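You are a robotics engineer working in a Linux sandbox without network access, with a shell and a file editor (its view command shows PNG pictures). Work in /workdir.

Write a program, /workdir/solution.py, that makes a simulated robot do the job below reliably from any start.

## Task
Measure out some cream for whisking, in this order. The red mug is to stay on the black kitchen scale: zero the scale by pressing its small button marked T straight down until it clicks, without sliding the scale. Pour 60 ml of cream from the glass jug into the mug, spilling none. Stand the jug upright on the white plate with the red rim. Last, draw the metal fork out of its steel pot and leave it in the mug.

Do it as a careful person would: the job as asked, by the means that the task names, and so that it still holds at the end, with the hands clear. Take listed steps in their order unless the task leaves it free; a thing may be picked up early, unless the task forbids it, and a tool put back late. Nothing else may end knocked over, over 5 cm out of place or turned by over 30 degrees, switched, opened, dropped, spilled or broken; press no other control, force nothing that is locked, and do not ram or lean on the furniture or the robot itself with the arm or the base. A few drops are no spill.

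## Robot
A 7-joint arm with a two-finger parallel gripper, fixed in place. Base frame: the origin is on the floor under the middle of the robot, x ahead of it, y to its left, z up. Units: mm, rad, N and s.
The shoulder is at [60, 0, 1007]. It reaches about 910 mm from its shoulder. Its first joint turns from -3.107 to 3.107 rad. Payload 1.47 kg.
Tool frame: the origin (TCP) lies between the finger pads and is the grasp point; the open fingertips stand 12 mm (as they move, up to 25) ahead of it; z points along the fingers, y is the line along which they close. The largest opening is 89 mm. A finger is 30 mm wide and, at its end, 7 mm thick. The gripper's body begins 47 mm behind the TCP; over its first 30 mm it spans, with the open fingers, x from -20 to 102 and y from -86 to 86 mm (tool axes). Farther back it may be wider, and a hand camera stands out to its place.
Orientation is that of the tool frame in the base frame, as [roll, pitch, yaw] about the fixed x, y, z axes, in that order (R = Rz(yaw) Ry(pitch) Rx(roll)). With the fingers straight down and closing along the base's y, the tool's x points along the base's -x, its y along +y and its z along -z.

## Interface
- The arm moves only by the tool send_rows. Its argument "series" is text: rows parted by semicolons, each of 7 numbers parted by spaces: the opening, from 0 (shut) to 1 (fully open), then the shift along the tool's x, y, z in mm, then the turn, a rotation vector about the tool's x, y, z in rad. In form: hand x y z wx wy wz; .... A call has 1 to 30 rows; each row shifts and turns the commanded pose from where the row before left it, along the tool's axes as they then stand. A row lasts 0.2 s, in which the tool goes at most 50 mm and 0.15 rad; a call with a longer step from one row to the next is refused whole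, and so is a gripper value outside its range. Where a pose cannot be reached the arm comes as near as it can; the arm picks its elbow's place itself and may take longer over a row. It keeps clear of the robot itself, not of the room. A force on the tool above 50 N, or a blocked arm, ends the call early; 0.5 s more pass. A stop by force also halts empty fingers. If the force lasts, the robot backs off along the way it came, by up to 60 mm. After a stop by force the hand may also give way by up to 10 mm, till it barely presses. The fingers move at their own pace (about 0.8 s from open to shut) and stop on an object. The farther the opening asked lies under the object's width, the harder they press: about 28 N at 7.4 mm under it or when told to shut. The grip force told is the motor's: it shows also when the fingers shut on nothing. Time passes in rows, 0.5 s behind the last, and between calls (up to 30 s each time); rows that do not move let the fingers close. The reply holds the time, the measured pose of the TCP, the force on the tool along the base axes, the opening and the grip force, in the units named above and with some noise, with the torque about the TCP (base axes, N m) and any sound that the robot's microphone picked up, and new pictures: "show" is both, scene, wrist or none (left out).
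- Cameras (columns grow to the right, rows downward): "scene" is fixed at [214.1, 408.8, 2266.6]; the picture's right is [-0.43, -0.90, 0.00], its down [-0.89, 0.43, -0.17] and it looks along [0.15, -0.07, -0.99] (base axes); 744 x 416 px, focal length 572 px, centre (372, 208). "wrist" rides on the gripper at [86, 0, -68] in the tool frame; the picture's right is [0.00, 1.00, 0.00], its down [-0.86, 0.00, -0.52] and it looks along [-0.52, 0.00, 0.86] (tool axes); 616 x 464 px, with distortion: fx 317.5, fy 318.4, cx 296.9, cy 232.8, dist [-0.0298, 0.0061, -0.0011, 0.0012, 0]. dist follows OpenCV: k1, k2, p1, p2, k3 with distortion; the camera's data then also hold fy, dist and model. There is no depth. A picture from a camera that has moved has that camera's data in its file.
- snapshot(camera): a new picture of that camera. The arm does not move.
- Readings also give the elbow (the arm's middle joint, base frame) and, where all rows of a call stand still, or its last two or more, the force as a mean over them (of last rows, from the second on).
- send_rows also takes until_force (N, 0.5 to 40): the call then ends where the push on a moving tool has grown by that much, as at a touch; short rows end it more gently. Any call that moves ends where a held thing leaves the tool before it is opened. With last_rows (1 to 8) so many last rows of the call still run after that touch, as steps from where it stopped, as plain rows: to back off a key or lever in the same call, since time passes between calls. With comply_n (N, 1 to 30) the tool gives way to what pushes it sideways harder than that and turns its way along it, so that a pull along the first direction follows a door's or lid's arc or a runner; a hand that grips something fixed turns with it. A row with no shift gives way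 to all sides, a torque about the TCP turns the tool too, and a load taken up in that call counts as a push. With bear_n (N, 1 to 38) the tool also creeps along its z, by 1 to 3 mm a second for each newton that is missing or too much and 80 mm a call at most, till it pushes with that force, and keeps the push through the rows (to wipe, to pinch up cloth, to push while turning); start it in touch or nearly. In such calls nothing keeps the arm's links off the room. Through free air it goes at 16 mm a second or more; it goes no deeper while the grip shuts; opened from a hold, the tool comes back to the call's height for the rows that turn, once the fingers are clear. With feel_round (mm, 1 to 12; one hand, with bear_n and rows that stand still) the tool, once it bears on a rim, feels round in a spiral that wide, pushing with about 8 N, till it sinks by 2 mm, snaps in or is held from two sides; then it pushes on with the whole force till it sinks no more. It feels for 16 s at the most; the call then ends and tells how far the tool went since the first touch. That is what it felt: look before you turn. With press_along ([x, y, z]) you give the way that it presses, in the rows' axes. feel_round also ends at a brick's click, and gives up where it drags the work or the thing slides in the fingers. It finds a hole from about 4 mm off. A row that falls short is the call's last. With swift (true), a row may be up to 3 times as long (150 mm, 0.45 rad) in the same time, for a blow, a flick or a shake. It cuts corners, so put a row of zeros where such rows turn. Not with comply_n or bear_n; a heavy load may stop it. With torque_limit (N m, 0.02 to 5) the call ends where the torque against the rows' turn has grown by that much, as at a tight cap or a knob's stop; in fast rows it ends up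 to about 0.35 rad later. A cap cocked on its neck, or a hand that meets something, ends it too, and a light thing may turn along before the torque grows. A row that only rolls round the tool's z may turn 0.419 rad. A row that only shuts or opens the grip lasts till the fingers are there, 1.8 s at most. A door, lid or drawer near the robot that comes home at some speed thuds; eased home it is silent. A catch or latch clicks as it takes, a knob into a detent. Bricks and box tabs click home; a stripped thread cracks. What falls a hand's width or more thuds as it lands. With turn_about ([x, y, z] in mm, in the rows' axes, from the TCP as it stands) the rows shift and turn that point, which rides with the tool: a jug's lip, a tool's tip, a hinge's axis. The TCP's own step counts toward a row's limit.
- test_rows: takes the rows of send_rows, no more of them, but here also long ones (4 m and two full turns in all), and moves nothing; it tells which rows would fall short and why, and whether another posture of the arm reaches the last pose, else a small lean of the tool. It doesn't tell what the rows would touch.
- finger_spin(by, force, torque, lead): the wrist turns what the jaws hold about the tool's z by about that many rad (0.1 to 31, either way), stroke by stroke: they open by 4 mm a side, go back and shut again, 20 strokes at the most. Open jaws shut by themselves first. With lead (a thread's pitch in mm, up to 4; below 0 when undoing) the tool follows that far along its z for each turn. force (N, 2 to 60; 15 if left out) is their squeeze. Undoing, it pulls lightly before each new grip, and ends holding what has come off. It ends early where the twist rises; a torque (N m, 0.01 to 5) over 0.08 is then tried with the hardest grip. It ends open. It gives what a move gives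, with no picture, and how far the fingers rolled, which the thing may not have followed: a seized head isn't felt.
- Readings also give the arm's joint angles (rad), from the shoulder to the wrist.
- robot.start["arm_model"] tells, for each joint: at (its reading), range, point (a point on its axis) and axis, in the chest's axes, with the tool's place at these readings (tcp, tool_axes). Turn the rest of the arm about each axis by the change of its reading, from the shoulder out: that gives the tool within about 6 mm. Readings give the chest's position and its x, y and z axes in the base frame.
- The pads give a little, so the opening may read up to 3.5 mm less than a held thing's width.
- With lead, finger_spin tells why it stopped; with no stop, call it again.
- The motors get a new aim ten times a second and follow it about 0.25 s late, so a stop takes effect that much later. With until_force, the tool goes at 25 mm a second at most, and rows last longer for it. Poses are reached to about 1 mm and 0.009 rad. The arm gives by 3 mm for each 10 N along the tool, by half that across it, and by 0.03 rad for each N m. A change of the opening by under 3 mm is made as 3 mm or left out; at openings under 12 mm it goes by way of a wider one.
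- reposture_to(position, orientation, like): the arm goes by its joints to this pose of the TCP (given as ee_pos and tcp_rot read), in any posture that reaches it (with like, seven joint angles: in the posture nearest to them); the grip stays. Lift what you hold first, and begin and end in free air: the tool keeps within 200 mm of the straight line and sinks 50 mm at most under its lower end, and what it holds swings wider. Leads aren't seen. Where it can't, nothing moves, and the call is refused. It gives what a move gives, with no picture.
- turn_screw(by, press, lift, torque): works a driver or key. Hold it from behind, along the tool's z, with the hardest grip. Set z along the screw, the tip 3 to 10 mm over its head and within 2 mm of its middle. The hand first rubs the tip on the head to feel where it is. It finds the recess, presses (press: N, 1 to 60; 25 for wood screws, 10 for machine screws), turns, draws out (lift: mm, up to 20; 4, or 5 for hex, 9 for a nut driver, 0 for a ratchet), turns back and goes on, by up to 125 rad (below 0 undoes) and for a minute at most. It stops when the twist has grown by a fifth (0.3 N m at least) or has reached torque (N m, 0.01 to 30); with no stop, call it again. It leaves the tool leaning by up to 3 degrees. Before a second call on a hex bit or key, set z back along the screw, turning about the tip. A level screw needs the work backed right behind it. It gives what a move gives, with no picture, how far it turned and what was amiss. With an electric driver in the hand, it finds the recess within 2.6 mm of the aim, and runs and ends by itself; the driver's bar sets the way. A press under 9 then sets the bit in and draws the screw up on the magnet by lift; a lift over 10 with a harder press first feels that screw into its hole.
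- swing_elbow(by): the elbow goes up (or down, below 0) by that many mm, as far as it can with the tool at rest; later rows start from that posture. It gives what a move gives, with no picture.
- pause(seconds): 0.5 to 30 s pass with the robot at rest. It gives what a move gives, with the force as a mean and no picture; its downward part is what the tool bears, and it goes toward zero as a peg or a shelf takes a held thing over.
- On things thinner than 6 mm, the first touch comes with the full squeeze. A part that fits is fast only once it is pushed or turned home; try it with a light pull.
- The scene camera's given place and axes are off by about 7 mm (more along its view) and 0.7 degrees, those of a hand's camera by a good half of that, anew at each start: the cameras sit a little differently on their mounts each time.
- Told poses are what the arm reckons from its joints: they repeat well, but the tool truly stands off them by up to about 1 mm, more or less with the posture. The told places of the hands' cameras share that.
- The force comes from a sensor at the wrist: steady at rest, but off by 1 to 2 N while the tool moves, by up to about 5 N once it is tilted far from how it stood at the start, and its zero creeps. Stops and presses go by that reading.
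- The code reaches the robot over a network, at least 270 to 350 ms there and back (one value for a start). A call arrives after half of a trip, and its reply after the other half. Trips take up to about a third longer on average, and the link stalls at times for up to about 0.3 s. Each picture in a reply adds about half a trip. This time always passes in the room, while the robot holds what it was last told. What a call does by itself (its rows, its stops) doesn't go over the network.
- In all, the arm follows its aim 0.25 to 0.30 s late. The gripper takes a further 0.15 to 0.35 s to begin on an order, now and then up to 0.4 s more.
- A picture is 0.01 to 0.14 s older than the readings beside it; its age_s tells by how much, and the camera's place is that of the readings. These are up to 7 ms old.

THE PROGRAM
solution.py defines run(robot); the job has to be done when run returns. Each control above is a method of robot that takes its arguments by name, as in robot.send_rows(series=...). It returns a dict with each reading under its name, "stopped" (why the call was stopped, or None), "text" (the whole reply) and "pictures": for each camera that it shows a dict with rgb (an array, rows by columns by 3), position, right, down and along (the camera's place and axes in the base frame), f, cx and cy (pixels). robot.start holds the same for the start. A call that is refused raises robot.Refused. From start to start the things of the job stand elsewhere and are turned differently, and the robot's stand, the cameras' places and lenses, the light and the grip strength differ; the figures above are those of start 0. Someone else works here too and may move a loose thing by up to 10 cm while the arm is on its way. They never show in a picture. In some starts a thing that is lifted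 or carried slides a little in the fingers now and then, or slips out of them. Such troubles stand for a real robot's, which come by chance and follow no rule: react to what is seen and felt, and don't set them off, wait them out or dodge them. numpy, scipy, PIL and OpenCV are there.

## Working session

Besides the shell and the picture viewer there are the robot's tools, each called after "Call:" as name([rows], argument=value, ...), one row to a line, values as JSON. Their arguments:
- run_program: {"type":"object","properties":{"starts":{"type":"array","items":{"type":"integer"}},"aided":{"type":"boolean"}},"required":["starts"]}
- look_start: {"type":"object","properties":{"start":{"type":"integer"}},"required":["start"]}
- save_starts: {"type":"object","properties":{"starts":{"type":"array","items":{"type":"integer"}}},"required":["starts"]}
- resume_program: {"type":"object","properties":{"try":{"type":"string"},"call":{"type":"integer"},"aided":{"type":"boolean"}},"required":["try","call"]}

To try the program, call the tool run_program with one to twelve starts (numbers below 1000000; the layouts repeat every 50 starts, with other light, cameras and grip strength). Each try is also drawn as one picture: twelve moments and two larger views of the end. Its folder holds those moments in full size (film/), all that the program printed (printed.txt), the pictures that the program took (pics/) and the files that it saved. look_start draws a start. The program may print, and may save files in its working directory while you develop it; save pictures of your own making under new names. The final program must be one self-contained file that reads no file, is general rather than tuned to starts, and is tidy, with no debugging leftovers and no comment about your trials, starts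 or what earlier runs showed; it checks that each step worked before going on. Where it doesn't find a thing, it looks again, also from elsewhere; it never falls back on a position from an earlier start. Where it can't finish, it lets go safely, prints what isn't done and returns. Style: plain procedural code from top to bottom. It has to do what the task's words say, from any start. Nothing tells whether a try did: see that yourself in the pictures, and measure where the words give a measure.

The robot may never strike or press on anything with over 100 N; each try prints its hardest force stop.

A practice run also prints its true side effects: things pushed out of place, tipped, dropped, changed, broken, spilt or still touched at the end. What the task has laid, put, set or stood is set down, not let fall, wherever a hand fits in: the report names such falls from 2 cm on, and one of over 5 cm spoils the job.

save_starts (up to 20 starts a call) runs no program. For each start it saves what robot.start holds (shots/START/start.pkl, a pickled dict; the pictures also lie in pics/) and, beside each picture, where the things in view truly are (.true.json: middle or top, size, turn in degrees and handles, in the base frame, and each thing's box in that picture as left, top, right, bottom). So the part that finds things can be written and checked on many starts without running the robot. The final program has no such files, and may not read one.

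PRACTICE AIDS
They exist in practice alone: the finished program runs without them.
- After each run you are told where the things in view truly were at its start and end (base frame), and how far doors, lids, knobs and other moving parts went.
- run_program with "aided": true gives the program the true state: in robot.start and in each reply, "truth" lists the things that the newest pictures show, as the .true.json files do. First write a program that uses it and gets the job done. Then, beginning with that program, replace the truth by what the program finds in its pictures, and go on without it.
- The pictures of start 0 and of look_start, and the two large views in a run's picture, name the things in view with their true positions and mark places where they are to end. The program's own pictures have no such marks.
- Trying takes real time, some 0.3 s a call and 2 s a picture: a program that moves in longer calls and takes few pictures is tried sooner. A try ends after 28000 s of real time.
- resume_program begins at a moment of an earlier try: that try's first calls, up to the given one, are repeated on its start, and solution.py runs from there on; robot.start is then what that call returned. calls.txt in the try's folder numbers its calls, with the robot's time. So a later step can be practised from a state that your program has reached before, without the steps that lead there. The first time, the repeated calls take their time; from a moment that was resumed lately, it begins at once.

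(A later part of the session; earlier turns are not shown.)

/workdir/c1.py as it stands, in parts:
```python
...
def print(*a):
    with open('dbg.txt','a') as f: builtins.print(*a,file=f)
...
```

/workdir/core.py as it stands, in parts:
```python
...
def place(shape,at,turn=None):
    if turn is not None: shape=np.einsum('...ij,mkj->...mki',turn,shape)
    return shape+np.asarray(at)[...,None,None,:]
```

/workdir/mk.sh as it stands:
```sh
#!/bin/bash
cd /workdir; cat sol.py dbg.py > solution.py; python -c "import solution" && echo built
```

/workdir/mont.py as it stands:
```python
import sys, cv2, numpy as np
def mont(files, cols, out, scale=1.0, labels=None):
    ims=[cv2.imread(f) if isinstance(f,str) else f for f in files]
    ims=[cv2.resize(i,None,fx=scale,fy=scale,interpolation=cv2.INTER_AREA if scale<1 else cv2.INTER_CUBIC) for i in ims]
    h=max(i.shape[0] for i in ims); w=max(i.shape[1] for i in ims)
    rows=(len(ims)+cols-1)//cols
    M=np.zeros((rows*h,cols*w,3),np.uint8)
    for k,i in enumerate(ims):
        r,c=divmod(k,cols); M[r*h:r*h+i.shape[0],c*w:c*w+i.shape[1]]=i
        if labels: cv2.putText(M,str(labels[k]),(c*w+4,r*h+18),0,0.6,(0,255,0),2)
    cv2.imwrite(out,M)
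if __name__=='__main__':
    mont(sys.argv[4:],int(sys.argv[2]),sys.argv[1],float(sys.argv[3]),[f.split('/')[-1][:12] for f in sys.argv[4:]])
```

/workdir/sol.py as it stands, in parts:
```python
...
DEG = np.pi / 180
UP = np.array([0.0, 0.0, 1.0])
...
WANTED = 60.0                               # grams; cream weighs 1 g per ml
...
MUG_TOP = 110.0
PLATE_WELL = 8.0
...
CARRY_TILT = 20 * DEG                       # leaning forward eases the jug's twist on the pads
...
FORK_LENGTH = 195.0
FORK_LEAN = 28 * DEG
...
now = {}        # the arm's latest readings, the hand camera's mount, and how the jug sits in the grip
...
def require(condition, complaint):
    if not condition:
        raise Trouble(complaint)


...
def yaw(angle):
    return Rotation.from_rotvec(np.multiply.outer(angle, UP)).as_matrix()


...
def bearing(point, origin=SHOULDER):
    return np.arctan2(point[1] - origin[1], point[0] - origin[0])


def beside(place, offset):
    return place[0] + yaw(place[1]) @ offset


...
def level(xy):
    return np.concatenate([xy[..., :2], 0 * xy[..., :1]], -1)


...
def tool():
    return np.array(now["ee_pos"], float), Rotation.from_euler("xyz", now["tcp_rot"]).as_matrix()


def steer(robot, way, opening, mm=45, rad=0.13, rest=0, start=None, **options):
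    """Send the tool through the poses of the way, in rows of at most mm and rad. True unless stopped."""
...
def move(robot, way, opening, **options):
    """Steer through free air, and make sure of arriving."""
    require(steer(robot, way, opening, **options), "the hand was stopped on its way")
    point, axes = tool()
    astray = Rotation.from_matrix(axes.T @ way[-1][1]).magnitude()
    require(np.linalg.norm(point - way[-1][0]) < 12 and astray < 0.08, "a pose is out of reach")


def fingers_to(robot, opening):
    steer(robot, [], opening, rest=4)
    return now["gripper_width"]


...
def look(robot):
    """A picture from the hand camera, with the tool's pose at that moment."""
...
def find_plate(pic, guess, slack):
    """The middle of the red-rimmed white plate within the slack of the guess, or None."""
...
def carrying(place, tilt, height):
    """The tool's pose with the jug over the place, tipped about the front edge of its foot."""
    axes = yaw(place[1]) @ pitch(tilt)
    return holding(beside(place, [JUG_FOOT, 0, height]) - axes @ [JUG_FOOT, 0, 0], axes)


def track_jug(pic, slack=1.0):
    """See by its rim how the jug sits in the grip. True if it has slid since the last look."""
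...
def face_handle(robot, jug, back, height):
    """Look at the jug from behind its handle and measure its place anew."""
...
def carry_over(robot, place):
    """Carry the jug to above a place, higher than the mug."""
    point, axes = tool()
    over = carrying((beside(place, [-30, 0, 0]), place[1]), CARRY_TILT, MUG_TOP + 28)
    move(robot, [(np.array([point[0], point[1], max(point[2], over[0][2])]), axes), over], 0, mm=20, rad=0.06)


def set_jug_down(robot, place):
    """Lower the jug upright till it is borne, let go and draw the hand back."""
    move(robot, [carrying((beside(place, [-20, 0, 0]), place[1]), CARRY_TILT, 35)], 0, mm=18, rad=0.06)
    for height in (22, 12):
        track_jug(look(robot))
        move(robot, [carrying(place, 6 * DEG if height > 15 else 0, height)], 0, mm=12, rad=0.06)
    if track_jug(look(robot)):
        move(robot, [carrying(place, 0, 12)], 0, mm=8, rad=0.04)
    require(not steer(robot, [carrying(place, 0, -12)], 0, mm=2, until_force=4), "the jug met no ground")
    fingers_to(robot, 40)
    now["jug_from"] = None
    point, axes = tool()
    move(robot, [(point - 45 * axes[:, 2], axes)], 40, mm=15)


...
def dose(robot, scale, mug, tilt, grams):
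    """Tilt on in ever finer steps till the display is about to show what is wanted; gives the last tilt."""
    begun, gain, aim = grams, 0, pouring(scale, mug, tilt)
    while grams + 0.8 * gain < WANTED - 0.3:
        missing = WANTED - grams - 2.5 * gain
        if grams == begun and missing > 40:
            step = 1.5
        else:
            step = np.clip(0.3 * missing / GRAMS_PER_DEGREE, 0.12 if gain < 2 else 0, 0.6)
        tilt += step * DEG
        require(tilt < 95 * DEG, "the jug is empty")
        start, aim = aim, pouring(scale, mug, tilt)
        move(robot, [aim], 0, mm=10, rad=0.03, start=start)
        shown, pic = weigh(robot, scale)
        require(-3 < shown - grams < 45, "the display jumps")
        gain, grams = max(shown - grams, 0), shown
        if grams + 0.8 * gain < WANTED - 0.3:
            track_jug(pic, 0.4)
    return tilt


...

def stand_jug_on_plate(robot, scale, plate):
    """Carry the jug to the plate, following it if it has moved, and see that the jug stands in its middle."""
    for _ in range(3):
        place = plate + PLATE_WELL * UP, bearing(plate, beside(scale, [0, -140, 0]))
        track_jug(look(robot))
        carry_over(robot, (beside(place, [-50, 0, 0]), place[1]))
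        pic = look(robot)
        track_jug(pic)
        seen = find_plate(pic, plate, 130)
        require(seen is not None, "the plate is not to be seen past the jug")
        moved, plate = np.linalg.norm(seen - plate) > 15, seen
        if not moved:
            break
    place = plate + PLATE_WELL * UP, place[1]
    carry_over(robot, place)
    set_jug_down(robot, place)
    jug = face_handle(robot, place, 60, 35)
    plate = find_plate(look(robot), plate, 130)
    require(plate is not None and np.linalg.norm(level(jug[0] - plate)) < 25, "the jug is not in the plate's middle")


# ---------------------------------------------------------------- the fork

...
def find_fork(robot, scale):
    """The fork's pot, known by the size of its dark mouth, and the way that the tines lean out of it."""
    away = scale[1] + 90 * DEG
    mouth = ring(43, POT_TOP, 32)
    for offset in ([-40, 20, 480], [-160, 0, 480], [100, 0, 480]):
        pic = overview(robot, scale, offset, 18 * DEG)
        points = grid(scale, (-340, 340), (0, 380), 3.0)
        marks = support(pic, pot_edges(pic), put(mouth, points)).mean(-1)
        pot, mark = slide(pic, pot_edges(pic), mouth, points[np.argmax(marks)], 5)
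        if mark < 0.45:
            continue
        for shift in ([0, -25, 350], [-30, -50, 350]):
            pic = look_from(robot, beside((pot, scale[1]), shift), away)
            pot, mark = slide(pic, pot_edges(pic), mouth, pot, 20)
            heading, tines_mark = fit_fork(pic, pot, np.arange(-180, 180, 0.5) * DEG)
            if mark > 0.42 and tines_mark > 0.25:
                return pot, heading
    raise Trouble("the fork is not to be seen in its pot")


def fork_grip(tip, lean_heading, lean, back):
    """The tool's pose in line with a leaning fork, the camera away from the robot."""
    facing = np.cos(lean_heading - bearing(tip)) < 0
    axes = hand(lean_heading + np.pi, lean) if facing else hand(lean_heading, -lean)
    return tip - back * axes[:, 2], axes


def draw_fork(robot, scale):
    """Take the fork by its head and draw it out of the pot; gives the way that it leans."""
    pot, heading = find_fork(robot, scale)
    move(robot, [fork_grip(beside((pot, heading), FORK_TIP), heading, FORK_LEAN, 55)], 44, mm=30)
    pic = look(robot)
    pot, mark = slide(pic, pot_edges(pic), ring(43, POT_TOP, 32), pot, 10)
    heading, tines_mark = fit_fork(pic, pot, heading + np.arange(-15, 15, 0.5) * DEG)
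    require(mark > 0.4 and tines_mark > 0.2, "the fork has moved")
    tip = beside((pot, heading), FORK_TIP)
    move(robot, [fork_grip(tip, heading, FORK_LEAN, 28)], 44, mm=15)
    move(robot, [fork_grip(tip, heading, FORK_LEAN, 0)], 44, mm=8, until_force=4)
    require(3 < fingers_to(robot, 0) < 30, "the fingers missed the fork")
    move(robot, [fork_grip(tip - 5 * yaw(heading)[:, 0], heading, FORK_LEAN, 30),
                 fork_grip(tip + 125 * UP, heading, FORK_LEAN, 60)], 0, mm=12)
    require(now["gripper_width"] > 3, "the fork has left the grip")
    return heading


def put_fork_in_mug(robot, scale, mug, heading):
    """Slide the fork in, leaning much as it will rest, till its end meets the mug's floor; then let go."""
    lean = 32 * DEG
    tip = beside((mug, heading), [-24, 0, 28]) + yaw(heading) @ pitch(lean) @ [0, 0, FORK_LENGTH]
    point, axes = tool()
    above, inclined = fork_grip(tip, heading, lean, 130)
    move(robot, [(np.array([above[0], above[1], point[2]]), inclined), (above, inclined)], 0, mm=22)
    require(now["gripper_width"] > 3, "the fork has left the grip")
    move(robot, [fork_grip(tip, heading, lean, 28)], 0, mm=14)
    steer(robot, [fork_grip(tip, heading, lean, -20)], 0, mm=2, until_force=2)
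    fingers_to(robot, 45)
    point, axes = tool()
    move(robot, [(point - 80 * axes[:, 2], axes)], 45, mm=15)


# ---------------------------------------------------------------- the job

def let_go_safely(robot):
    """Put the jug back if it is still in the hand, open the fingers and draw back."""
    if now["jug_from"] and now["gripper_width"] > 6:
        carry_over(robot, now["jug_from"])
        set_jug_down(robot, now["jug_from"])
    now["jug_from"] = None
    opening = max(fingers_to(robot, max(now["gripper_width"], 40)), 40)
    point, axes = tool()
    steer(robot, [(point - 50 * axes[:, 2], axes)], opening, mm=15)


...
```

```bash
cd /workdir && grep -v "read_display\|track_jug.*False" runs/014_start1/dbg.txt | cut -c1-200 | head -90
```

```text
 spot_scale t0 p0 -> ([444.7, 306.3, 871.7],5.503) [0.44, 0.79] cpu1.6
 calibrate_camera t8 p2 -> None [0.88] cpu0.8
find_scale t8 p2 -> ([444.7, 306.3, 871.7],5.503)  cpu2.5
  spot_scale t12 p3 -> ([434.0, 304.0, 868.2],5.500) [0.45, 0.8] cpu1.0
 survey_scale t15 p4 -> (([433.4, 303.8, 869.6],5.502),[446.0, 317.2, 869.6],pic) [0.8, 0.81] cpu1.4
 find_button t15 p4 -> [411.6, 204.5, 890.6] [0.6] 
 find_button t22 p5 -> [410.9, 203.8, 890.6] [0.81] 
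 # call 13 [411.6, 203.7, 912.9] [-0.5, 0.3, 2.1] click stopped in row 12: the force on the tool changed by as much as was ask
zero_scale t32 p6 -> ([433.4, 303.8, 869.6],5.502)  cpu1.9
find_plate t36 p7 -> [676.5, 226.5, 869.6] [0.47] cpu0.6
 spot_scale t39 p8 -> ([434.5, 303.9, 867.9],5.501) [0.45, 0.8] cpu1.4
survey_scale t42 p9 -> (([433.3, 304.0, 868.2],5.501),[446.1, 317.8, 868.2],pic) [0.81, 0.83] cpu2.0
  spot_jug t47 p10 -> ([187.0, 368.4, 868.2],[305.8, 385.7, 868.2])  cpu0.9
  fit_handle t56 p13 -> (-3.037,0.350)  
 find_jug t56 p13 -> ([184.9, 370.0, 868.2],-3.037) [0.62] cpu2.2
 turn_jug t81 p14 -> ([263.3, 423.7, 868.2],-5.984) [0.56] 
 fit_handle t87 p15 -> (-5.966,0.511)  
   fit_handle t90 p16 -> (-5.966,0.574)  
  face_handle t90 p16 -> ([264.9, 424.2, 868.2],-5.966) [0.59] 
   fit_handle t92 p17 -> (-5.984,0.485)  
  face_handle t92 p17 -> ([266.8, 425.0, 868.2],-5.984) [0.53] 
  track_jug t98 p18 -> True slip [-3.2, 0.8, 0.8, -0.1] [0.6] 
 lift_jug t101 p19 -> ([266.8, 425.0, 868.2],-5.984)  cpu1.1
take_jug t101 p19 -> ([266.8, 425.0, 868.2],-5.984) [0.72] cpu3.8
  track_jug t136 p34 -> True slip [-4.3, 0.7, 3.3, 1.0] [0.59] 
  track_jug t141 p37 -> True slip [-3.4, 0.0, 1.0, 0.4] [0.56] 
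 dose t162 p48 -> 1.088  cpu9.2
 dose t192 p62 -> 1.097  cpu3.5
pour_cream t199 p64 -> 60  cpu14.8
 carry_over t206 p65 -> None  
 find_plate t206 p66 -> None [0.13] 
stand_jug_on_plate t206 p66 -> !! Trouble the plate is not to be seen past the jug  cpu1.0
 carry_over t213 p66 -> None  
  track_jug t215 p67 -> True slip [-2.6, 0.6, 0.4, 3.3] [0.57] 
  track_jug t218 p68 -> True slip [-3.1, 0.4, 1.2, 4.9] [0.58] cpu0.8
  # call 156 [196.4, 403.5, 968.8] [0.5, -0.1, -3.4]  stopped in row 8: the force on the tool changed by as much as was aske
 set_jug_down t228 p69 -> None  cpu1.6
let_go_safely t232 p69 -> None  cpu1.7
find_plate t240 p70 -> [677.1, 226.9, 868.2] [0.48] cpu0.7
 spot_scale t243 p71 -> ([434.3, 303.6, 869.8],5.501) [0.45, 0.79] cpu1.2
survey_scale t247 p72 -> (([433.5, 304.0, 868.3],5.501),[446.0, 317.6, 868.3],pic) [0.79, 0.84] cpu1.8
  spot_jug t251 p73 -> ([280.4, 416.6, 868.3],[614.7, 270.7, 868.3])  
  fit_handle t259 p76 -> (0.297,0.258)  
 find_jug t259 p76 -> ([267.9, 426.2, 868.3],0.297) [0.66] cpu0.9
   fit_handle t263 p77 -> (0.314,0.536)  
  face_handle t263 p77 -> ([268.4, 425.3, 868.3],0.314) [0.61] 
   fit_handle t265 p78 -> (0.314,0.521)  
  face_handle t265 p78 -> ([270.3, 426.1, 868.3],0.314) [0.47] 
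  track_jug t270 p79 -> True slip [-3.2, 0.7, 1.2, -0.5] [0.56] 
 lift_jug t273 p80 -> ([270.3, 426.1, 868.3],0.314)  cpu1.1
take_jug t273 p80 -> ([270.3, 426.1, 868.3],0.314)  cpu2.0
 carry_over t281 p81 -> None  
 track_jug t281 p82 -> True slip [-2.5, 0.9, 0.1, 3.2] [0.61] 
 find_plate t281 p82 -> [676.6, 225.3, 868.2] [0.22] 
 carry_over t284 p82 -> None  
  track_jug t289 p84 -> True slip [-2.9, 0.8, 0.4, 4.6] [0.59] 
  # call 197 [603.4, 219.7, 976.6] [0.3, -0.1, -2.8]  stopped in row 9: the force on the tool changed by as much as was aske
 set_jug_down t299 p85 -> None  cpu1.2
  fit_handle t300 p86 -> (0.100,0.551)  
 face_handle t300 p86 -> ([678.4, 226.1, 876.2],0.100) [0.58] 
 find_plate t300 p87 -> [673.5, 225.0, 868.2] [0.42] 
stand_jug_on_plate t300 p87 -> None  cpu2.4
 spot_scale t309 p88 -> ([434.3, 303.7, 870.1],5.500) [0.45, 0.77] cpu0.6
survey_scale t312 p89 -> (([433.3, 303.6, 869.4],5.500),[445.9, 317.1, 869.4],pic) [0.8, 0.83] cpu1.3
  fit_fork t321 p92 -> (-1.737,0.741)  
 find_fork t321 p92 -> ([552.1, 552.0, 869.4],-1.737) [0.82, 0.79] cpu2.2
 fit_fork t325 p93 -> (-1.737,0.729)  
 # SHORT 220 time_s: 335.4 | ee_pos: [536.6, 470.5, 1220.0] | tcp_rot: [3.138, -0.49, 1.409] | force: [-0.4, 0.5, -0.8] | wrist_torque: [-0.05, -0.06, -0.03] | gripper_width: 24.1 | gripper_force: 21.
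draw_fork t335 p93 -> -1.737 [0.79] cpu2.3
 # call 223 [431.2, 228.9, 1078.3] [-0.2, 0.5, -0.3]  stopped in row 7: the force on the tool changed by as much as was aske
 # call 224 [431.3, 229.0, 1078.4] [-0.4, 0.4, -0.6] click 
put_fork_in_mug t349 p93 -> None  
let_go_safely t359 p95 -> None  
 spot_scale t360 p96 -> ([433.7, 303.7, 867.2],5.500) [0.46, 0.79] cpu0.8
survey_scale t363 p97 -> (([433.1, 304.0, 869.3],5.499),[445.9, 317.4, 869.3],pic) [0.78, 0.84] cpu1.1
  fit_fork t372 p100 -> (2.313,0.207)  
  fit_fork t374 p101 -> (2.557,0.159)  
  fit_fork t384 p103 -> (2.321,0.206)  
  fit_fork t387 p104 -> (2.557,0.200)  
  fit_fork t397 p106 -> (2.347,0.233)  
  fit_fork t399 p107 -> (2.557,0.175)  
 find_fork t399 p107 -> !! Trouble the fork is not to be seen in its pot [0.83, 0.83, 0.78, 0.81, 0.83, 0.77, 0.83, 0.84, 0.79] cpu6.5
draw_fork t399 p107 -> !! Trouble the fork is not to be seen in its pot  cpu6.5
let_go_safely t404 p107 -> None  
 spot_scale t406 p108 -> ([433.9, 303.8, 868.2],5.504) [0.45, 0.77] cpu1.1
survey_scale t409 p109 -> (([433.3, 304.1, 868.5],5.503),[446.1, 317.5, 868.5],pic) [0.78, 0.84] cpu1.5
  fit_fork t419 p112 -> (2.321,0.236)  
  fit_fork t421 p113 -> (-0.637,0.168)  
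  fit_fork t431 p115 -> (2.304,0.187)  
  fit_fork t433 p116 -> (2.557,0.159)  
```

```bash
cd /workdir && sed -n '/^21[4-9] /p;/^22[0-6] /p' runs/014_start1/calls_dbg.txt | cut -c1-220; grep -n "^2[12][0-9]" runs/014_start1/calls.txt | cut -c1-200 | sed -n 9,16p; grep -A12 "find_fork" runs/014_start2/dbg.txt | cut -c1-330; tail -12 runs/014_start2/calls_dbg.txt | cut -c1-200
```

```text
215 send_rows 324.7 [537.8, 473.3, 1096.8] [-0.2, 0.7, -1.0] [-0.02, -0.05, -0.02] 44.0 0.1 [ 0.3  0.4  0.6  1.3  0.1  1.1 -0.7] None None
217 send_rows 326.6 [541.1, 485.2, 1074.0] [-0.1, 0.7, -0.7] [-0.04, -0.04, -0.01] 44.0 0.0 [ 0.3  0.5  0.6  1.3  0.1  1.  -0.7] None None
218 send_rows 328.6 [542.9, 498.2, 1048.7] [-0.1, 0.5, -1.0] [0.0, -0.04, -0.01] 44.0 0.0 [ 0.3  0.5  0.5  1.3  0.   1.  -0.7] None None
219 send_rows 330.9 [542.9, 498.2, 1049.1] [0.0, 0.3, -0.7] [-0.01, -0.03, 0.0] 24.1 21.1 [ 0.3  0.5  0.5  1.3  0.   1.  -0.7] None None
220 send_rows 335.4 [536.6, 470.5, 1220.0] [-0.4, 0.5, -0.8] [-0.05, -0.06, -0.03] 24.1 21.4 [ 0.6  0.8  0.5  0.3 -0.1  1.7 -0.6] None None
221 send_rows 340.0 [421.5, 171.2, 1172.2] [-0.4, 0.5, -1.3] [-0.03, -0.07, -0.03] 24.1 20.9 [-0.2 -0.4  0.2  2.   0.6  1.5 -1.4] None None
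222 send_rows 342.6 [430.3, 223.6, 1087.2] [-0.6, -0.1, -1.5] [-0.14, -0.05, -0.04] 24.1 20.7 [-0.1 -0.4  0.3  2.2  0.7  1.2 -1.4] None None
223 send_rows 344.8 [431.2, 228.9, 1078.3] [-0.2, 0.5, -0.3] [0.01, -0.06, -0.03] 24.1 20.7 [-0.1 -0.4  0.3  2.2  0.7  1.2 -1.4] None stopped in row 7: the force on the tool changed by as much as was asked; the commanded
224 send_rows 347.1 [431.3, 229.0, 1078.4] [-0.4, 0.4, -0.6] [0.0, -0.05, -0.03] 45.1 0.0 [-0.1 -0.4  0.3  2.2  0.7  1.2 -1.4] click None
225 send_rows 349.2 [424.2, 187.0, 1146.6] [-0.1, 0.5, -0.9] [0.01, -0.02, -0.01] 45.1 0.1 [-0.1 -0.4  0.2  2.1  0.6  1.4 -1.4] None None
226 reposture_to 351.6 [313.1, 240.6, 1167.5] [-0.2, 0.4, -0.8] [-0.01, -0.07, -0.02] 45.1 0.1 [ 0.6 -0.8  0.1  2.3  0.2  1.1 -0.2] None None
218:218 328.6 s send_rows
219:219 330.9 s send_rows
220:220 335.4 s send_rows
221:221 340.0 s send_rows
222:222 342.6 s send_rows
223:223 344.8 s send_rows
224:224 347.1 s send_rows
225:225 349.2 s send_rows
 find_fork t326 p96 -> ([516.1, 588.4, 869.1],-1.737) [0.8, 0.76] cpu4.2
 fit_fork t330 p97 -> (-1.728,0.693)  
draw_fork t341 p97 -> -1.728 [0.72] cpu4.4
 # call 232 [396.9, 279.2, 1057.9] [-0.2, 0.0, 0.6]  stopped in row 18: the force on the tool changed by as much as was ask
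put_fork_in_mug t357 p97 -> None  
read_display t363 p99 -> 114 [0.75] 
226 send_rows 332.3 [504.0, 520.1, 1074.4] [-0.2, 0.3, 0.3] [-0.08, -0.04, 0.0] 43.8 0.0 [ 0.7  0.4  0.2  1.3  0.2  1.  -0.7] None None
227 send_rows 334.4 [505.4, 533.8, 1048.7] [-0.2, 0.1, 0.3] [-0.06, -0.03, 0.0] 43.8 0.0 [ 0.7  0.5  0.2  1.3  0.2  0.9 -0.7] None None
228 send_rows 336.7 [506.0, 534.2, 1048.5] [0.0, 0.0, 0.2] [-0.04, -0.06, -0.02] 24.1 23.4 [ 0.7  0.5  0.2  1.3  0.2  0.9 -0.7] None None
229 send_rows 341.0 [501.0, 504.4, 1227.1] [-0.1, 0.2, 0.0] [-0.11, -0.02, 0.0] 24.1 23.7 [ 0.7  0.8  0.2  0.3  0.1  1.7 -0.6] None None
230 send_rows 345.6 [386.6, 208.8, 1175.1] [-0.1, 0.1, 0.1] [-0.1, -0.02, 0.0] 24.1 23.7 [ 0.4 -0.5 -0.1  2.1  0.5  1.3 -1.1] None None
231 send_rows 348.2 [394.0, 262.7, 1086.4] [-0.1, 0.1, -0.2] [-0.08, -0.03, 0.0] 24.1 23.6 [ 0.4 -0.5  0.   2.3  0.5  1.  -1.2] None None
232 send_rows 352.8 [396.9, 279.2, 1057.9] [-0.2, 0.0, 0.6] [-0.07, -0.06, -0.01] 24.1 23.8 [ 0.5 -0.4  0.   2.3  0.6  0.9 -1.2] None stopped in row 18: the force on the tool changed by as much as was
233 send_rows 354.9 [397.0, 279.2, 1058.0] [-0.1, 0.0, 0.4] [-0.06, -0.02, 0.01] 45.1 0.1 [ 0.5 -0.4  0.   2.3  0.6  0.9 -1.2] None None
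234 send_rows 357.2 [390.4, 238.0, 1126.1] [-0.2, 0.2, 0.2] [-0.05, -0.05, -0.01] 45.1 0.1 [ 0.4 -0.5 -0.   2.2  0.5  1.2 -1.2] None None
235 send_rows 358.3 [390.1, 237.9, 1148.4] [-0.5, 0.0, 0.1] [-0.03, -0.08, -0.03] 45.1 0.1 [ 0.4 -0.5 -0.   2.1  0.5  1.2 -1.1] None None
236 reposture_to 360.6 [275.5, 279.2, 1167.1] [-0.2, 0.2, 0.3] [-0.07, -0.04, -0.01] 45.1 0.0 [ 0.6 -0.8  0.2  2.3  0.2  1.1 -0. ] None None
237 send_rows 363.2 [275.8, 279.2, 1167.3] [-0.2, 0.3, 0.2] [-0.07, -0.04, -0.01] 88.9 0.0 [ 0.6 -0.8  0.2  2.3  0.2  1.1 -0.1] None None
```

View /workdir/runs/014_start1/film.png

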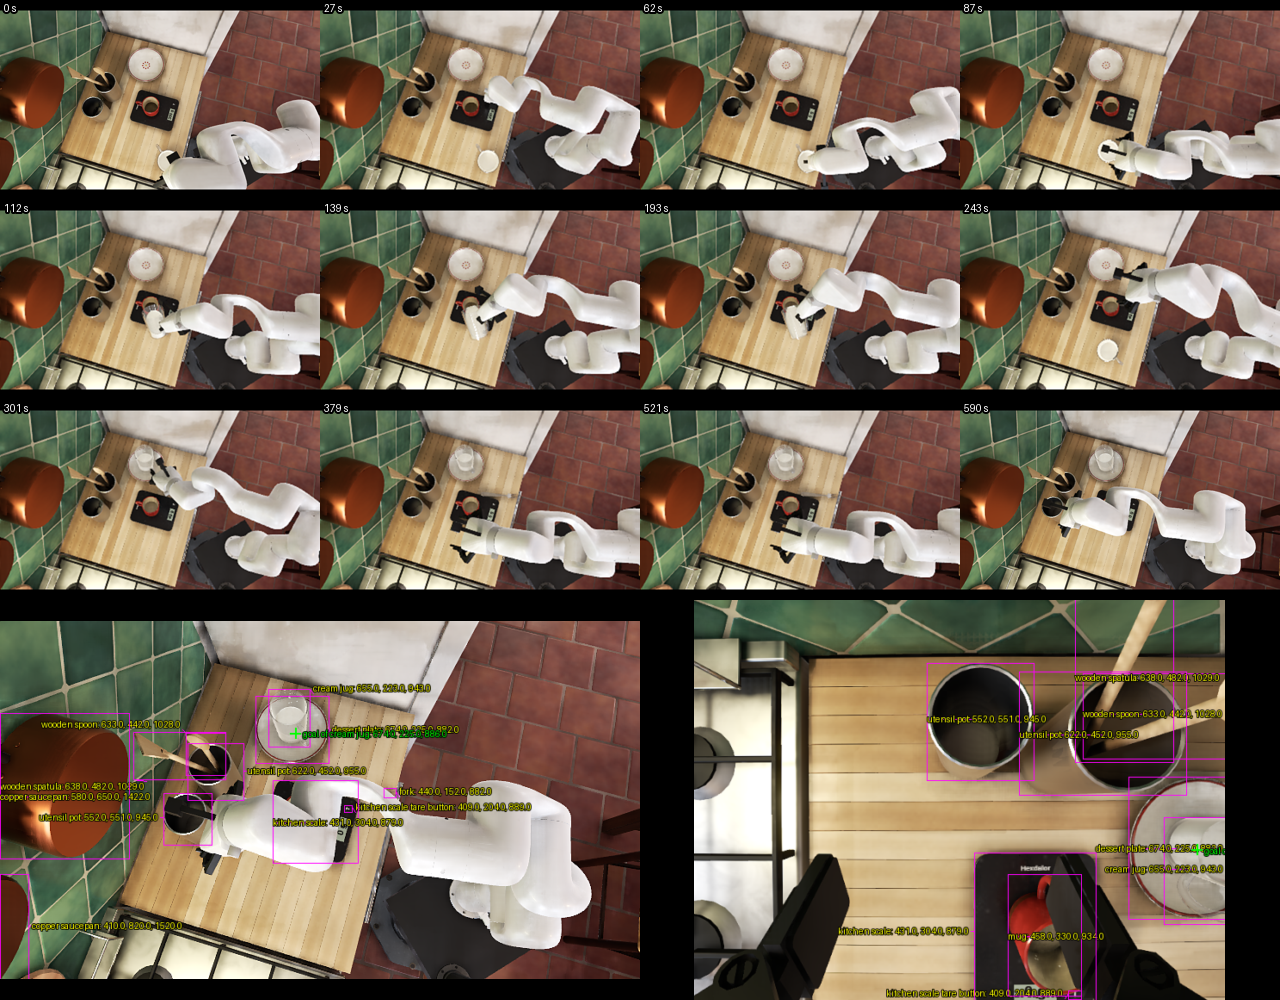

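```bash
cd /workdir && cat > pics.py <<'EOF'
import sys,glob
from mont import mont
# usage: pics.py run out cols scale n1 n2 ... (p-numbers from dbg.txt)
d=sys.argv[1]; F=sorted(glob.glob(d+'/pics/*_wrist.png'))
ns=[int(x) for x in sys.argv[4:]]
mont([F[n] for n in ns],int(sys.argv[2]),'tmp/m.png',float(sys.argv[3]),ns); print(len(F))
EOF
python pics.py runs/014_start1 3 0.7 66 82 83; grep -n "plate0\|plate%d\|plate" c1.py | cut -c1-260
```

```text
155
108:        pl=np.array(T['dessert plate']['centre']); pl[2]=881
111:        move(robot,[byedge(pl-Jp[:,0]*80,Jp,20,125)],0,mm=25,rad=0.06,label='plate0')
112:        move(robot,[byedge(pl,Jp,20,125),byedge(pl,Jp,20,35)],0,mm=20,rad=0.06,label='plate1')
113:        move(robot,[byedge(pl,Jp,0,10)],0,mm=15,rad=0.06,label='plate2')
114:        move(robot,[byedge(pl,Jp,0,-10)],0,mm=2,until_force=4,label='plate3')
116:        move(robot,[hold(pl+[0,0,30],Jp,60)],40,mm=15,label='plate4')
```

View /workdir/tmp/m.png

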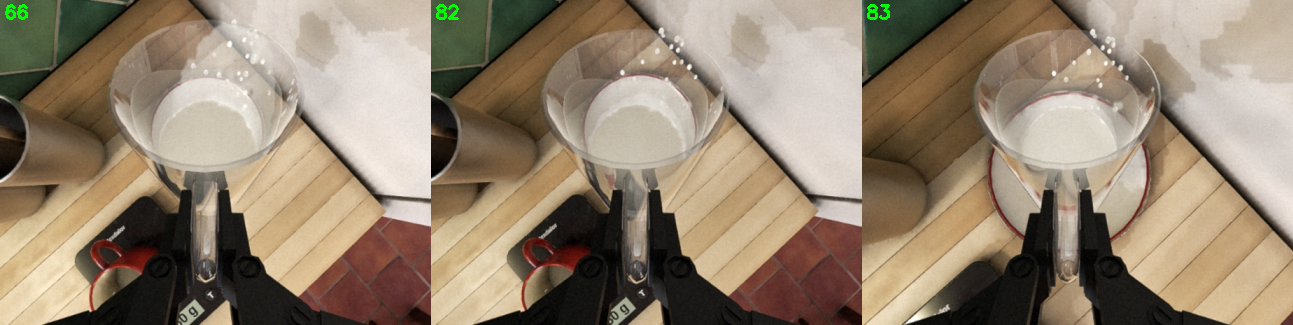

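```bash
cd /workdir && grep "read_display\|dose" runs/014_start1/dbg.txt | awk '{printf "%s:%s ",$2,$5}'; echo; grep "read_display\|dose" runs/014_start2/dbg.txt | awk '{printf "%s:%s ",$2,$5}'; echo; grep "track_jug.*True" runs/014_start2/dbg.txt
python - <<'EOF'
s=open('sol.py').read()
old=s[s.index('def stand_jug_on_plate'):s.index('# ---------------------------------------------------------------- the fork')]
new='''def stand_jug_on_plate(robot, scale, plate):
    """Carry the jug to the plate, following it if it has moved, and see that the jug stands in its middle."""
    def on(plate):
        return plate + PLATE_WELL * UP, bearing(plate, beside(scale, [0, -140, 0]))

    track_jug(look(robot))
    carry_over(robot, on(plate))
    for _ in range(4):
        hover(robot, on(plate))
        seen = find_plate(look(robot), plate, 130)
        require(seen is not None, "the plate is not to be seen past the jug")
        moved, plate = np.linalg.norm(seen - plate) > 15, seen
        if not moved:
            break
    set_jug_down(robot, on(plate))
    jug = face_handle(robot, on(plate), 60, 35)
    plate = find_plate(look(robot), plate, 130)
    require(plate is not None and np.linalg.norm(level(jug[0] - plate)) < 25, "the jug is not in the plate's middle")


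'''
s=s.replace(old,new)
s=s.replace('''def set_jug_down(robot, place):
    """Lower the jug upright till it is borne, let go and draw the hand back."""
    move(robot, [carrying((beside(place, [-20, 0, 0]), place[1]), CARRY_TILT, 35)], 0, mm=18, rad=0.06)
''','''def hover(robot, place):
    track_jug(look(robot))
    move(robot, [carrying((beside(place, [-20, 0, 0]), place[1]), CARRY_TILT, 38)], 0, mm=18, rad=0.06)


def set_jug_down(robot, place):
    """Lower the jug upright till it is borne, let go and draw the hand back."""
''')
s=s.replace('''        carry_over(robot, now["jug_from"])
''','''        carry_over(robot, now["jug_from"])
        hover(robot, now["jug_from"])
''')
s=s.replace('''        if grams + 0.8 * gain < WANTED - 0.3:
            track_jug(pic, 0.4)
''','''        swing = now["slip"][3]
        track_jug(pic, 0.4)
        tilt += min(now["slip"][3] - swing, 0)
''')
s=s.replace('''    move(robot, [fork_grip(tip - 5 * yaw(heading)[:, 0], heading, FORK_LEAN, 30),
                 fork_grip(tip + 125 * UP, heading, FORK_LEAN, 60)], 0, mm=12)
''','''    move(robot, [fork_grip(beside((tip, heading), [-5, 0, 0]), heading, FORK_LEAN, 30),
                 fork_grip(beside((tip, heading), [-15, 0, 8]), heading, FORK_LEAN, 185)], 0, mm=12)
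''')
old=s[s.index('def put_fork_in_mug'):s.index('# ---------------------------------------------------------------- the job')]
new='''def put_fork_in_mug(robot, scale, mug, heading):
    """Slide the fork in, leaning much as it will rest, till its end meets the mug's floor; then let go."""
    lean = 32 * DEG

    def end_at(offset):
        return fork_grip(beside((mug, heading), offset), heading, lean, FORK_LENGTH)

    above, inclined = end_at([0, 0, MUG_TOP + 25])
    move(robot, [(np.array([above[0], above[1], tool()[0][2]]), inclined), (above, inclined)], 0, mm=22)
    require(now["gripper_width"] > 3, "the fork has left the grip")
    move(robot, [end_at([0, 0, MUG_TOP - 20]), end_at([-18, 0, 50])], 0, mm=8, until_force=6)
    move(robot, [end_at([-23, 0, 32])], 0, mm=2, until_force=6)
    steer(robot, [end_at([-30, 0, 16])], 0, mm=1.5, until_force=3)
    fingers_to(robot, 45)
    point, axes = tool()
    move(robot, [(point - 80 * axes[:, 2], axes)], 45, mm=15)


'''
s=s.replace(old,new)
s=s.replace("if mark > 0.42 and tines_mark > 0.25","if mark > 0.42 and tines_mark > 0.38").replace("require(mark > 0.4 and tines_mark > 0.2,","require(mark > 0.4 and tines_mark > 0.35,")
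open('sol.py','w').write(s)
EOF
./mk.sh
```

```text
t32:0 t104:0 t110:0 t112:0 t114:0 t116:0 t118:0 t120:0 t122:0 t124:0 t126:0 t128:0 t130:0 t132:0 t134:0 t136:7 t138:15 t139:19 t141:23 t143:30 t145:38 t147:46 t149:50 t151:52 t152:53 t154:55 t156:56 t158:57 t160:57 t162:59 t162:1.088 t165:56 t170:56 t171:56 t173:56 t175:56 t177:56 t179:56 t181:56 t183:56 t185:56 t186:56 t188:56 t190:57 t192:59 t192:1.097 t195:60 t199:60 t312:60 t354:0 t363:0 t409:0 t455:0 t504:0 t550:0 
t31:0 t96:0 t101:0 t104:0 t106:0 t108:0 t110:0 t112:0 t114:0 t116:0 t118:0 t120:0 t122:0 t124:0 t126:0 t128:2 t130:6 t132:13 t134:21 t136:28 t138:34 t140:39 t142:44 t144:46 t146:47 t148:50 t150:53 t152:55 t154:56 t156:57 t158:58 t159:60 t159:1.102 t162:57 t167:57 t169:57 t171:57 t173:57 t175:57 t177:57 t178:57 t180:57 t182:57 t184:57 t186:57 t188:58 t190:58 t192:58 t194:60 t194:1.116 t197:61 t201:61 t314:61 t363:114 
  track_jug t94 p19 -> True slip [-0.0, 0.5, 0.8, 4.6] [0.7] 
  track_jug t106 p23 -> True slip [1.3, -0.2, -1.3, 4.1] [0.64] 
  track_jug t108 p24 -> True slip [-0.1, -0.8, 0.9, 5.0] [0.68] 
  track_jug t217 p71 -> True slip [0.5, 0.9, -0.3, 11.3] [0.63] 
  track_jug t223 p73 -> True slip [0.4, 1.1, -0.5, 15.0] [0.63] 
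  track_jug t271 p83 -> True slip [1.7, 0.8, -1.2, -1.4] [0.6] 
  track_jug t290 p88 -> True slip [1.5, 0.2, -0.0, -0.1] [0.52] 
  track_jug t293 p89 -> True slip [1.9, 0.2, -1.0, 1.1] [0.49] cpu0.5
built
```

Call:
run_program(starts=[3,4,5,6,7,8])

```text
start 3: the program ran to its end; ended at 267 s after 199 calls; force stops 0; side effects: none; picture: runs/015_start3/film.png
truly, at the start (base frame, mm): kitchen scale tare button middle [374.0, 169.0, 889.0], slid to -0.0 (shut 0.0, open 2.0); cream jug middle [323.0, 505.0, 935.0], turned -79.0 degrees; mug middle [422.0, 295.0, 934.0], turned 45.0 degrees; dessert plate middle [506.0, 56.0, 882.0], turned 58.0 degrees; fork middle [516.0, 508.0, 964.0], turned -101.0 degrees; kitchen scale middle [396.0, 269.0, 879.0], turned -45.0 degrees; wooden spoon middle [597.0, 407.0, 1028.0], turned -16.0 degrees; copper saucepan middle [544.0, 615.0, 1422.0], turned -135.0 degrees; wooden spatula middle [603.0, 447.0, 1029.0], turned 65.0 degrees
truly, at the end (base frame, mm): kitchen scale tare button middle [374.0, 169.0, 889.0], slid to -0.0 (shut 0.0, open 2.0); cream jug middle [486.0, 69.0, 943.0], turned 150.0 degrees; mug middle [422.0, 295.0, 934.0], turned 45.0 degrees; dessert plate middle [506.0, 56.0, 882.0], turned 58.0 degrees; fork middle [404.0, 253.0, 973.0], turned -99.0 degrees; kitchen scale middle [396.0, 269.0, 879.0], turned -45.0 degrees; wooden spoon middle [597.0, 407.0, 1028.0], turned 120.0 degrees; wooden spatula middle [603.0, 447.0, 1029.0], turned 65.0 degrees; utensil pot middle [587.0, 417.0, 955.0], turned -45.0 degrees
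truly, parts that move: kitchen scale tare button slides from 0 (shut) to 2 (open) mm: -0 at the start, -0 to 1.4 on the way, -0 at the end
Poured 60 g of cream.
All done.

start 4: the program ran to its end; ended at 851 s after 669 calls; force stops 0; side effects: none; picture: runs/015_start4/film.png
truly, at the start (base frame, mm): kitchen scale tare button middle [409.0, 275.0, 889.0], slid to -0.0 (shut 0.0, open 2.0); cream jug middle [282.0, 603.0, 935.0], turned 75.0 degrees; mug middle [458.0, 401.0, 934.0], turned 45.0 degrees; dessert plate middle [603.0, 166.0, 882.0], turned 167.0 degrees; fork middle [551.0, 613.0, 964.0], turned -101.0 degrees; kitchen scale middle [431.0, 375.0, 879.0], turned -45.0 degrees
truly, at the end (base frame, mm): kitchen scale tare button middle [409.0, 275.0, 889.0], slid to -0.0 (shut 0.0, open 2.0); cream jug middle [582.0, 176.0, 943.0], turned 158.0 degrees; mug middle [458.0, 401.0, 934.0], turned 45.0 degrees; dessert plate middle [603.0, 166.0, 882.0], turned 167.0 degrees; fork middle [551.0, 435.0, 888.0], turned 83.0 degrees; kitchen scale middle [431.0, 375.0, 879.0], turned -45.0 degrees; wooden spoon middle [633.0, 513.0, 1028.0], turned 120.0 degrees; wooden spatula middle [638.0, 553.0, 1029.0], turned 65.0 degrees; utensil pot middle [552.0, 622.0, 945.0], turned -45.0 degrees; copper saucepan middle [580.0, 721.0, 1422.0], turned -135.0 degrees; utensil pot middle [622.0, 523.0, 955.0], turned -45.0 degrees
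truly, parts that move: kitchen scale tare button slides from 0 (shut) to 2 (open) mm: -0 at the start, -0 to 1.4 on the way, -0 at the end
While trying to pour the cream: the display jumps.
Poured 61 g of cream.
While trying to put the fork in the mug: a pose is out of reach.
While trying to put the fork in the mug: the fork is not to be seen in its pot.
While trying to put the fork in the mug: the fork is not to be seen in its pot.
While trying to put the fork in the mug: the fork is not to be seen in its pot.
While trying to put the fork in the mug: the fork is not to be seen in its pot.
While trying to put the fork in the mug: the fork is not to be seen in its pot.
Not done: put the fork in the mug.

start 5: the program ran to its end; ended at 408 s after 307 calls; force stops 0; side effects: none; picture: runs/015_start5/film.png
truly, at the start (base frame, mm): kitchen scale tare button middle [339.0, 275.0, 889.0], slid to -0.0 (shut 0.0, open 2.0); cream jug middle [262.0, 625.0, 935.0], turned -15.0 degrees; mug middle [387.0, 401.0, 934.0], turned 45.0 degrees; dessert plate middle [559.0, 184.0, 882.0], turned 161.0 degrees; fork middle [480.0, 613.0, 964.0], turned -101.0 degrees; kitchen scale middle [361.0, 375.0, 879.0], turned -45.0 degrees
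truly, at the end (base frame, mm): kitchen scale tare button middle [339.0, 275.0, 889.0], slid to -0.0 (shut 0.0, open 2.0); cream jug middle [539.0, 193.0, 943.0], turned 162.0 degrees; mug middle [387.0, 401.0, 934.0], turned 45.0 degrees; dessert plate middle [559.0, 184.0, 882.0], turned 161.0 degrees; fork middle [368.0, 359.0, 973.0], turned -100.0 degrees; kitchen scale middle [361.0, 375.0, 879.0], turned -45.0 degrees; wooden spoon middle [562.0, 513.0, 1028.0], turned 120.0 degrees; wooden spatula middle [567.0, 553.0, 1029.0], turned 65.0 degrees; utensil pot middle [552.0, 523.0, 955.0], turned -45.0 degrees
truly, parts that move: kitchen scale tare button slides from 0 (shut) to 2 (open) mm: -0 at the start, -0 to 1.4 on the way, -0 at the end
While trying to pour the cream: the display jumps.
Poured 61 g of cream.
All done.

start 6: the program ran to its end; ended at 509 s after 403 calls; force stops 0; side effects: none; picture: runs/015_start6/film.png
truly, at the start (base frame, mm): kitchen scale tare button middle [374.0, 310.0, 889.0], slid to -0.0 (shut 0.0, open 2.0); cream jug middle [226.0, 508.0, 935.0], turned 58.0 degrees; mug middle [422.0, 436.0, 934.0], turned 45.0 degrees; dessert plate middle [676.0, 295.0, 882.0], turned 57.0 degrees; fork middle [516.0, 649.0, 964.0], turned -101.0 degrees; kitchen scale middle [396.0, 410.0, 879.0], turned -45.0 degrees; wooden spoon middle [597.0, 548.0, 1028.0], turned -16.0 degrees; wooden spatula middle [603.0, 589.0, 1029.0], turned 65.0 degrees
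truly, at the end (base frame, mm): kitchen scale tare button middle [374.0, 310.0, 889.0], slid to -0.0 (shut 0.0, open 2.0); cream jug middle [651.0, 296.0, 943.0], turned 174.0 degrees; mug middle [422.0, 436.0, 934.0], turned 45.0 degrees; dessert plate middle [676.0, 295.0, 882.0], turned 57.0 degrees; fork middle [403.0, 394.0, 973.0], turned -101.0 degrees; kitchen scale middle [396.0, 410.0, 879.0], turned -45.0 degrees; wooden spoon middle [597.0, 548.0, 1028.0], turned 120.0 degrees; wooden spatula middle [603.0, 589.0, 1029.0], turned 65.0 degrees; utensil pot middle [587.0, 558.0, 955.0], turned -45.0 degrees
truly, parts that move: kitchen scale tare button slides from 0 (shut) to 2 (open) mm: -0 at the start, -0 to 1.4 on the way, -0 at the end
While trying to pour the cream: the display jumps.
Poured 60 g of cream.
All done.

start 7: the program ran to its end; ended at 242 s after 188 calls; force stops 0; side effects: none; picture: runs/015_start7/film.png
truly, at the start (base frame, mm): kitchen scale tare button middle [374.0, 240.0, 889.0], slid to -0.0 (shut 0.0, open 2.0); cream jug middle [246.0, 552.0, 935.0], turned -175.0 degrees; mug middle [422.0, 366.0, 934.0], turned 45.0 degrees; dessert plate middle [554.0, 149.0, 882.0], turned 59.0 degrees; fork middle [516.0, 578.0, 964.0], turned -101.0 degrees; kitchen scale middle [396.0, 339.0, 879.0], turned -45.0 degrees
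truly, at the end (base frame, mm): kitchen scale tare button middle [374.0, 240.0, 889.0], slid to -0.0 (shut 0.0, open 2.0); cream jug middle [535.0, 158.0, 943.0], turned 160.0 degrees; mug middle [422.0, 366.0, 934.0], turned 45.0 degrees; dessert plate middle [554.0, 149.0, 882.0], turned 58.0 degrees; fork middle [405.0, 323.0, 973.0], turned -101.0 degrees; kitchen scale middle [396.0, 339.0, 879.0], turned -45.0 degrees; wooden spoon middle [597.0, 478.0, 1028.0], turned 120.0 degrees; wooden spatula middle [603.0, 518.0, 1029.0], turned 65.0 degrees; utensil pot middle [587.0, 488.0, 955.0], turned -45.0 degrees
truly, parts that move: kitchen scale tare button slides from 0 (shut) to 2 (open) mm: -0 at the start, -0 to 1.5 on the way, -0 at the end
Poured 61 g of cream.
All done.

start 8: the program ran to its end; ended at 783 s after 616 calls; force stops 0; side effects: cream jug tipped; spilled 164 ml or g; spilled 164 ml, and the words allow no drop; cream jug was dropped, not set down; something was spilt; picture: runs/015_start8/film.png
truly, at the start (base frame, mm): kitchen scale tare button middle [339.0, 275.0, 889.0], slid to -0.0 (shut 0.0, open 2.0); cream jug middle [223.0, 490.0, 935.0], turned -53.0 degrees; mug middle [387.0, 401.0, 934.0], turned 45.0 degrees; dessert plate middle [535.0, 146.0, 882.0], turned 26.0 degrees; fork middle [480.0, 613.0, 964.0], turned -101.0 degrees; kitchen scale middle [361.0, 375.0, 879.0], turned -45.0 degrees
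truly, at the end (base frame, mm): kitchen scale tare button middle [339.0, 275.0, 889.0], slid to -0.0 (shut 0.0, open 2.0); cream jug middle [152.0, 583.0, 905.0], turned 107.0 degrees; mug middle [387.0, 401.0, 934.0], turned 45.0 degrees; dessert plate middle [534.0, 145.0, 882.0], turned 26.0 degrees; fork middle [480.0, 613.0, 964.0], turned -101.0 degrees; kitchen scale middle [361.0, 375.0, 879.0], turned -45.0 degrees; wooden spoon middle [562.0, 513.0, 1028.0], turned -16.0 degrees; utensil pot middle [481.0, 622.0, 945.0], turned -45.0 degrees
truly, parts that move: kitchen scale tare button slides from 0 (shut) to 2 (open) mm: -0 at the start, -0 to 1.5 on the way, -0 at the end
While trying to pour the cream: the display jumps.
Poured 60 g of cream.
While trying to stand the jug on the plate: the jug's rim is not to be seen in the grip.
While letting go: a pose is out of reach.
While trying to stand the jug on the plate: the jug is not to be seen.
While letting go: a pose is out of reach.
While trying to stand the jug on the plate: the jug is not to be seen.
While letting go: a pose is out of reach.
While trying to stand the jug on the plate: the jug is not to be seen.
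While letting go: a pose is out of reach.
While trying to stand the jug on the plate: the jug is not to be seen.
While letting go: a pose is out of reach.
While trying to stand the jug on the plate: the jug is not to be seen.
While letting go: a pose is out of reach.
Not done: stand the jug on the plate, put the fork in the mug.
```

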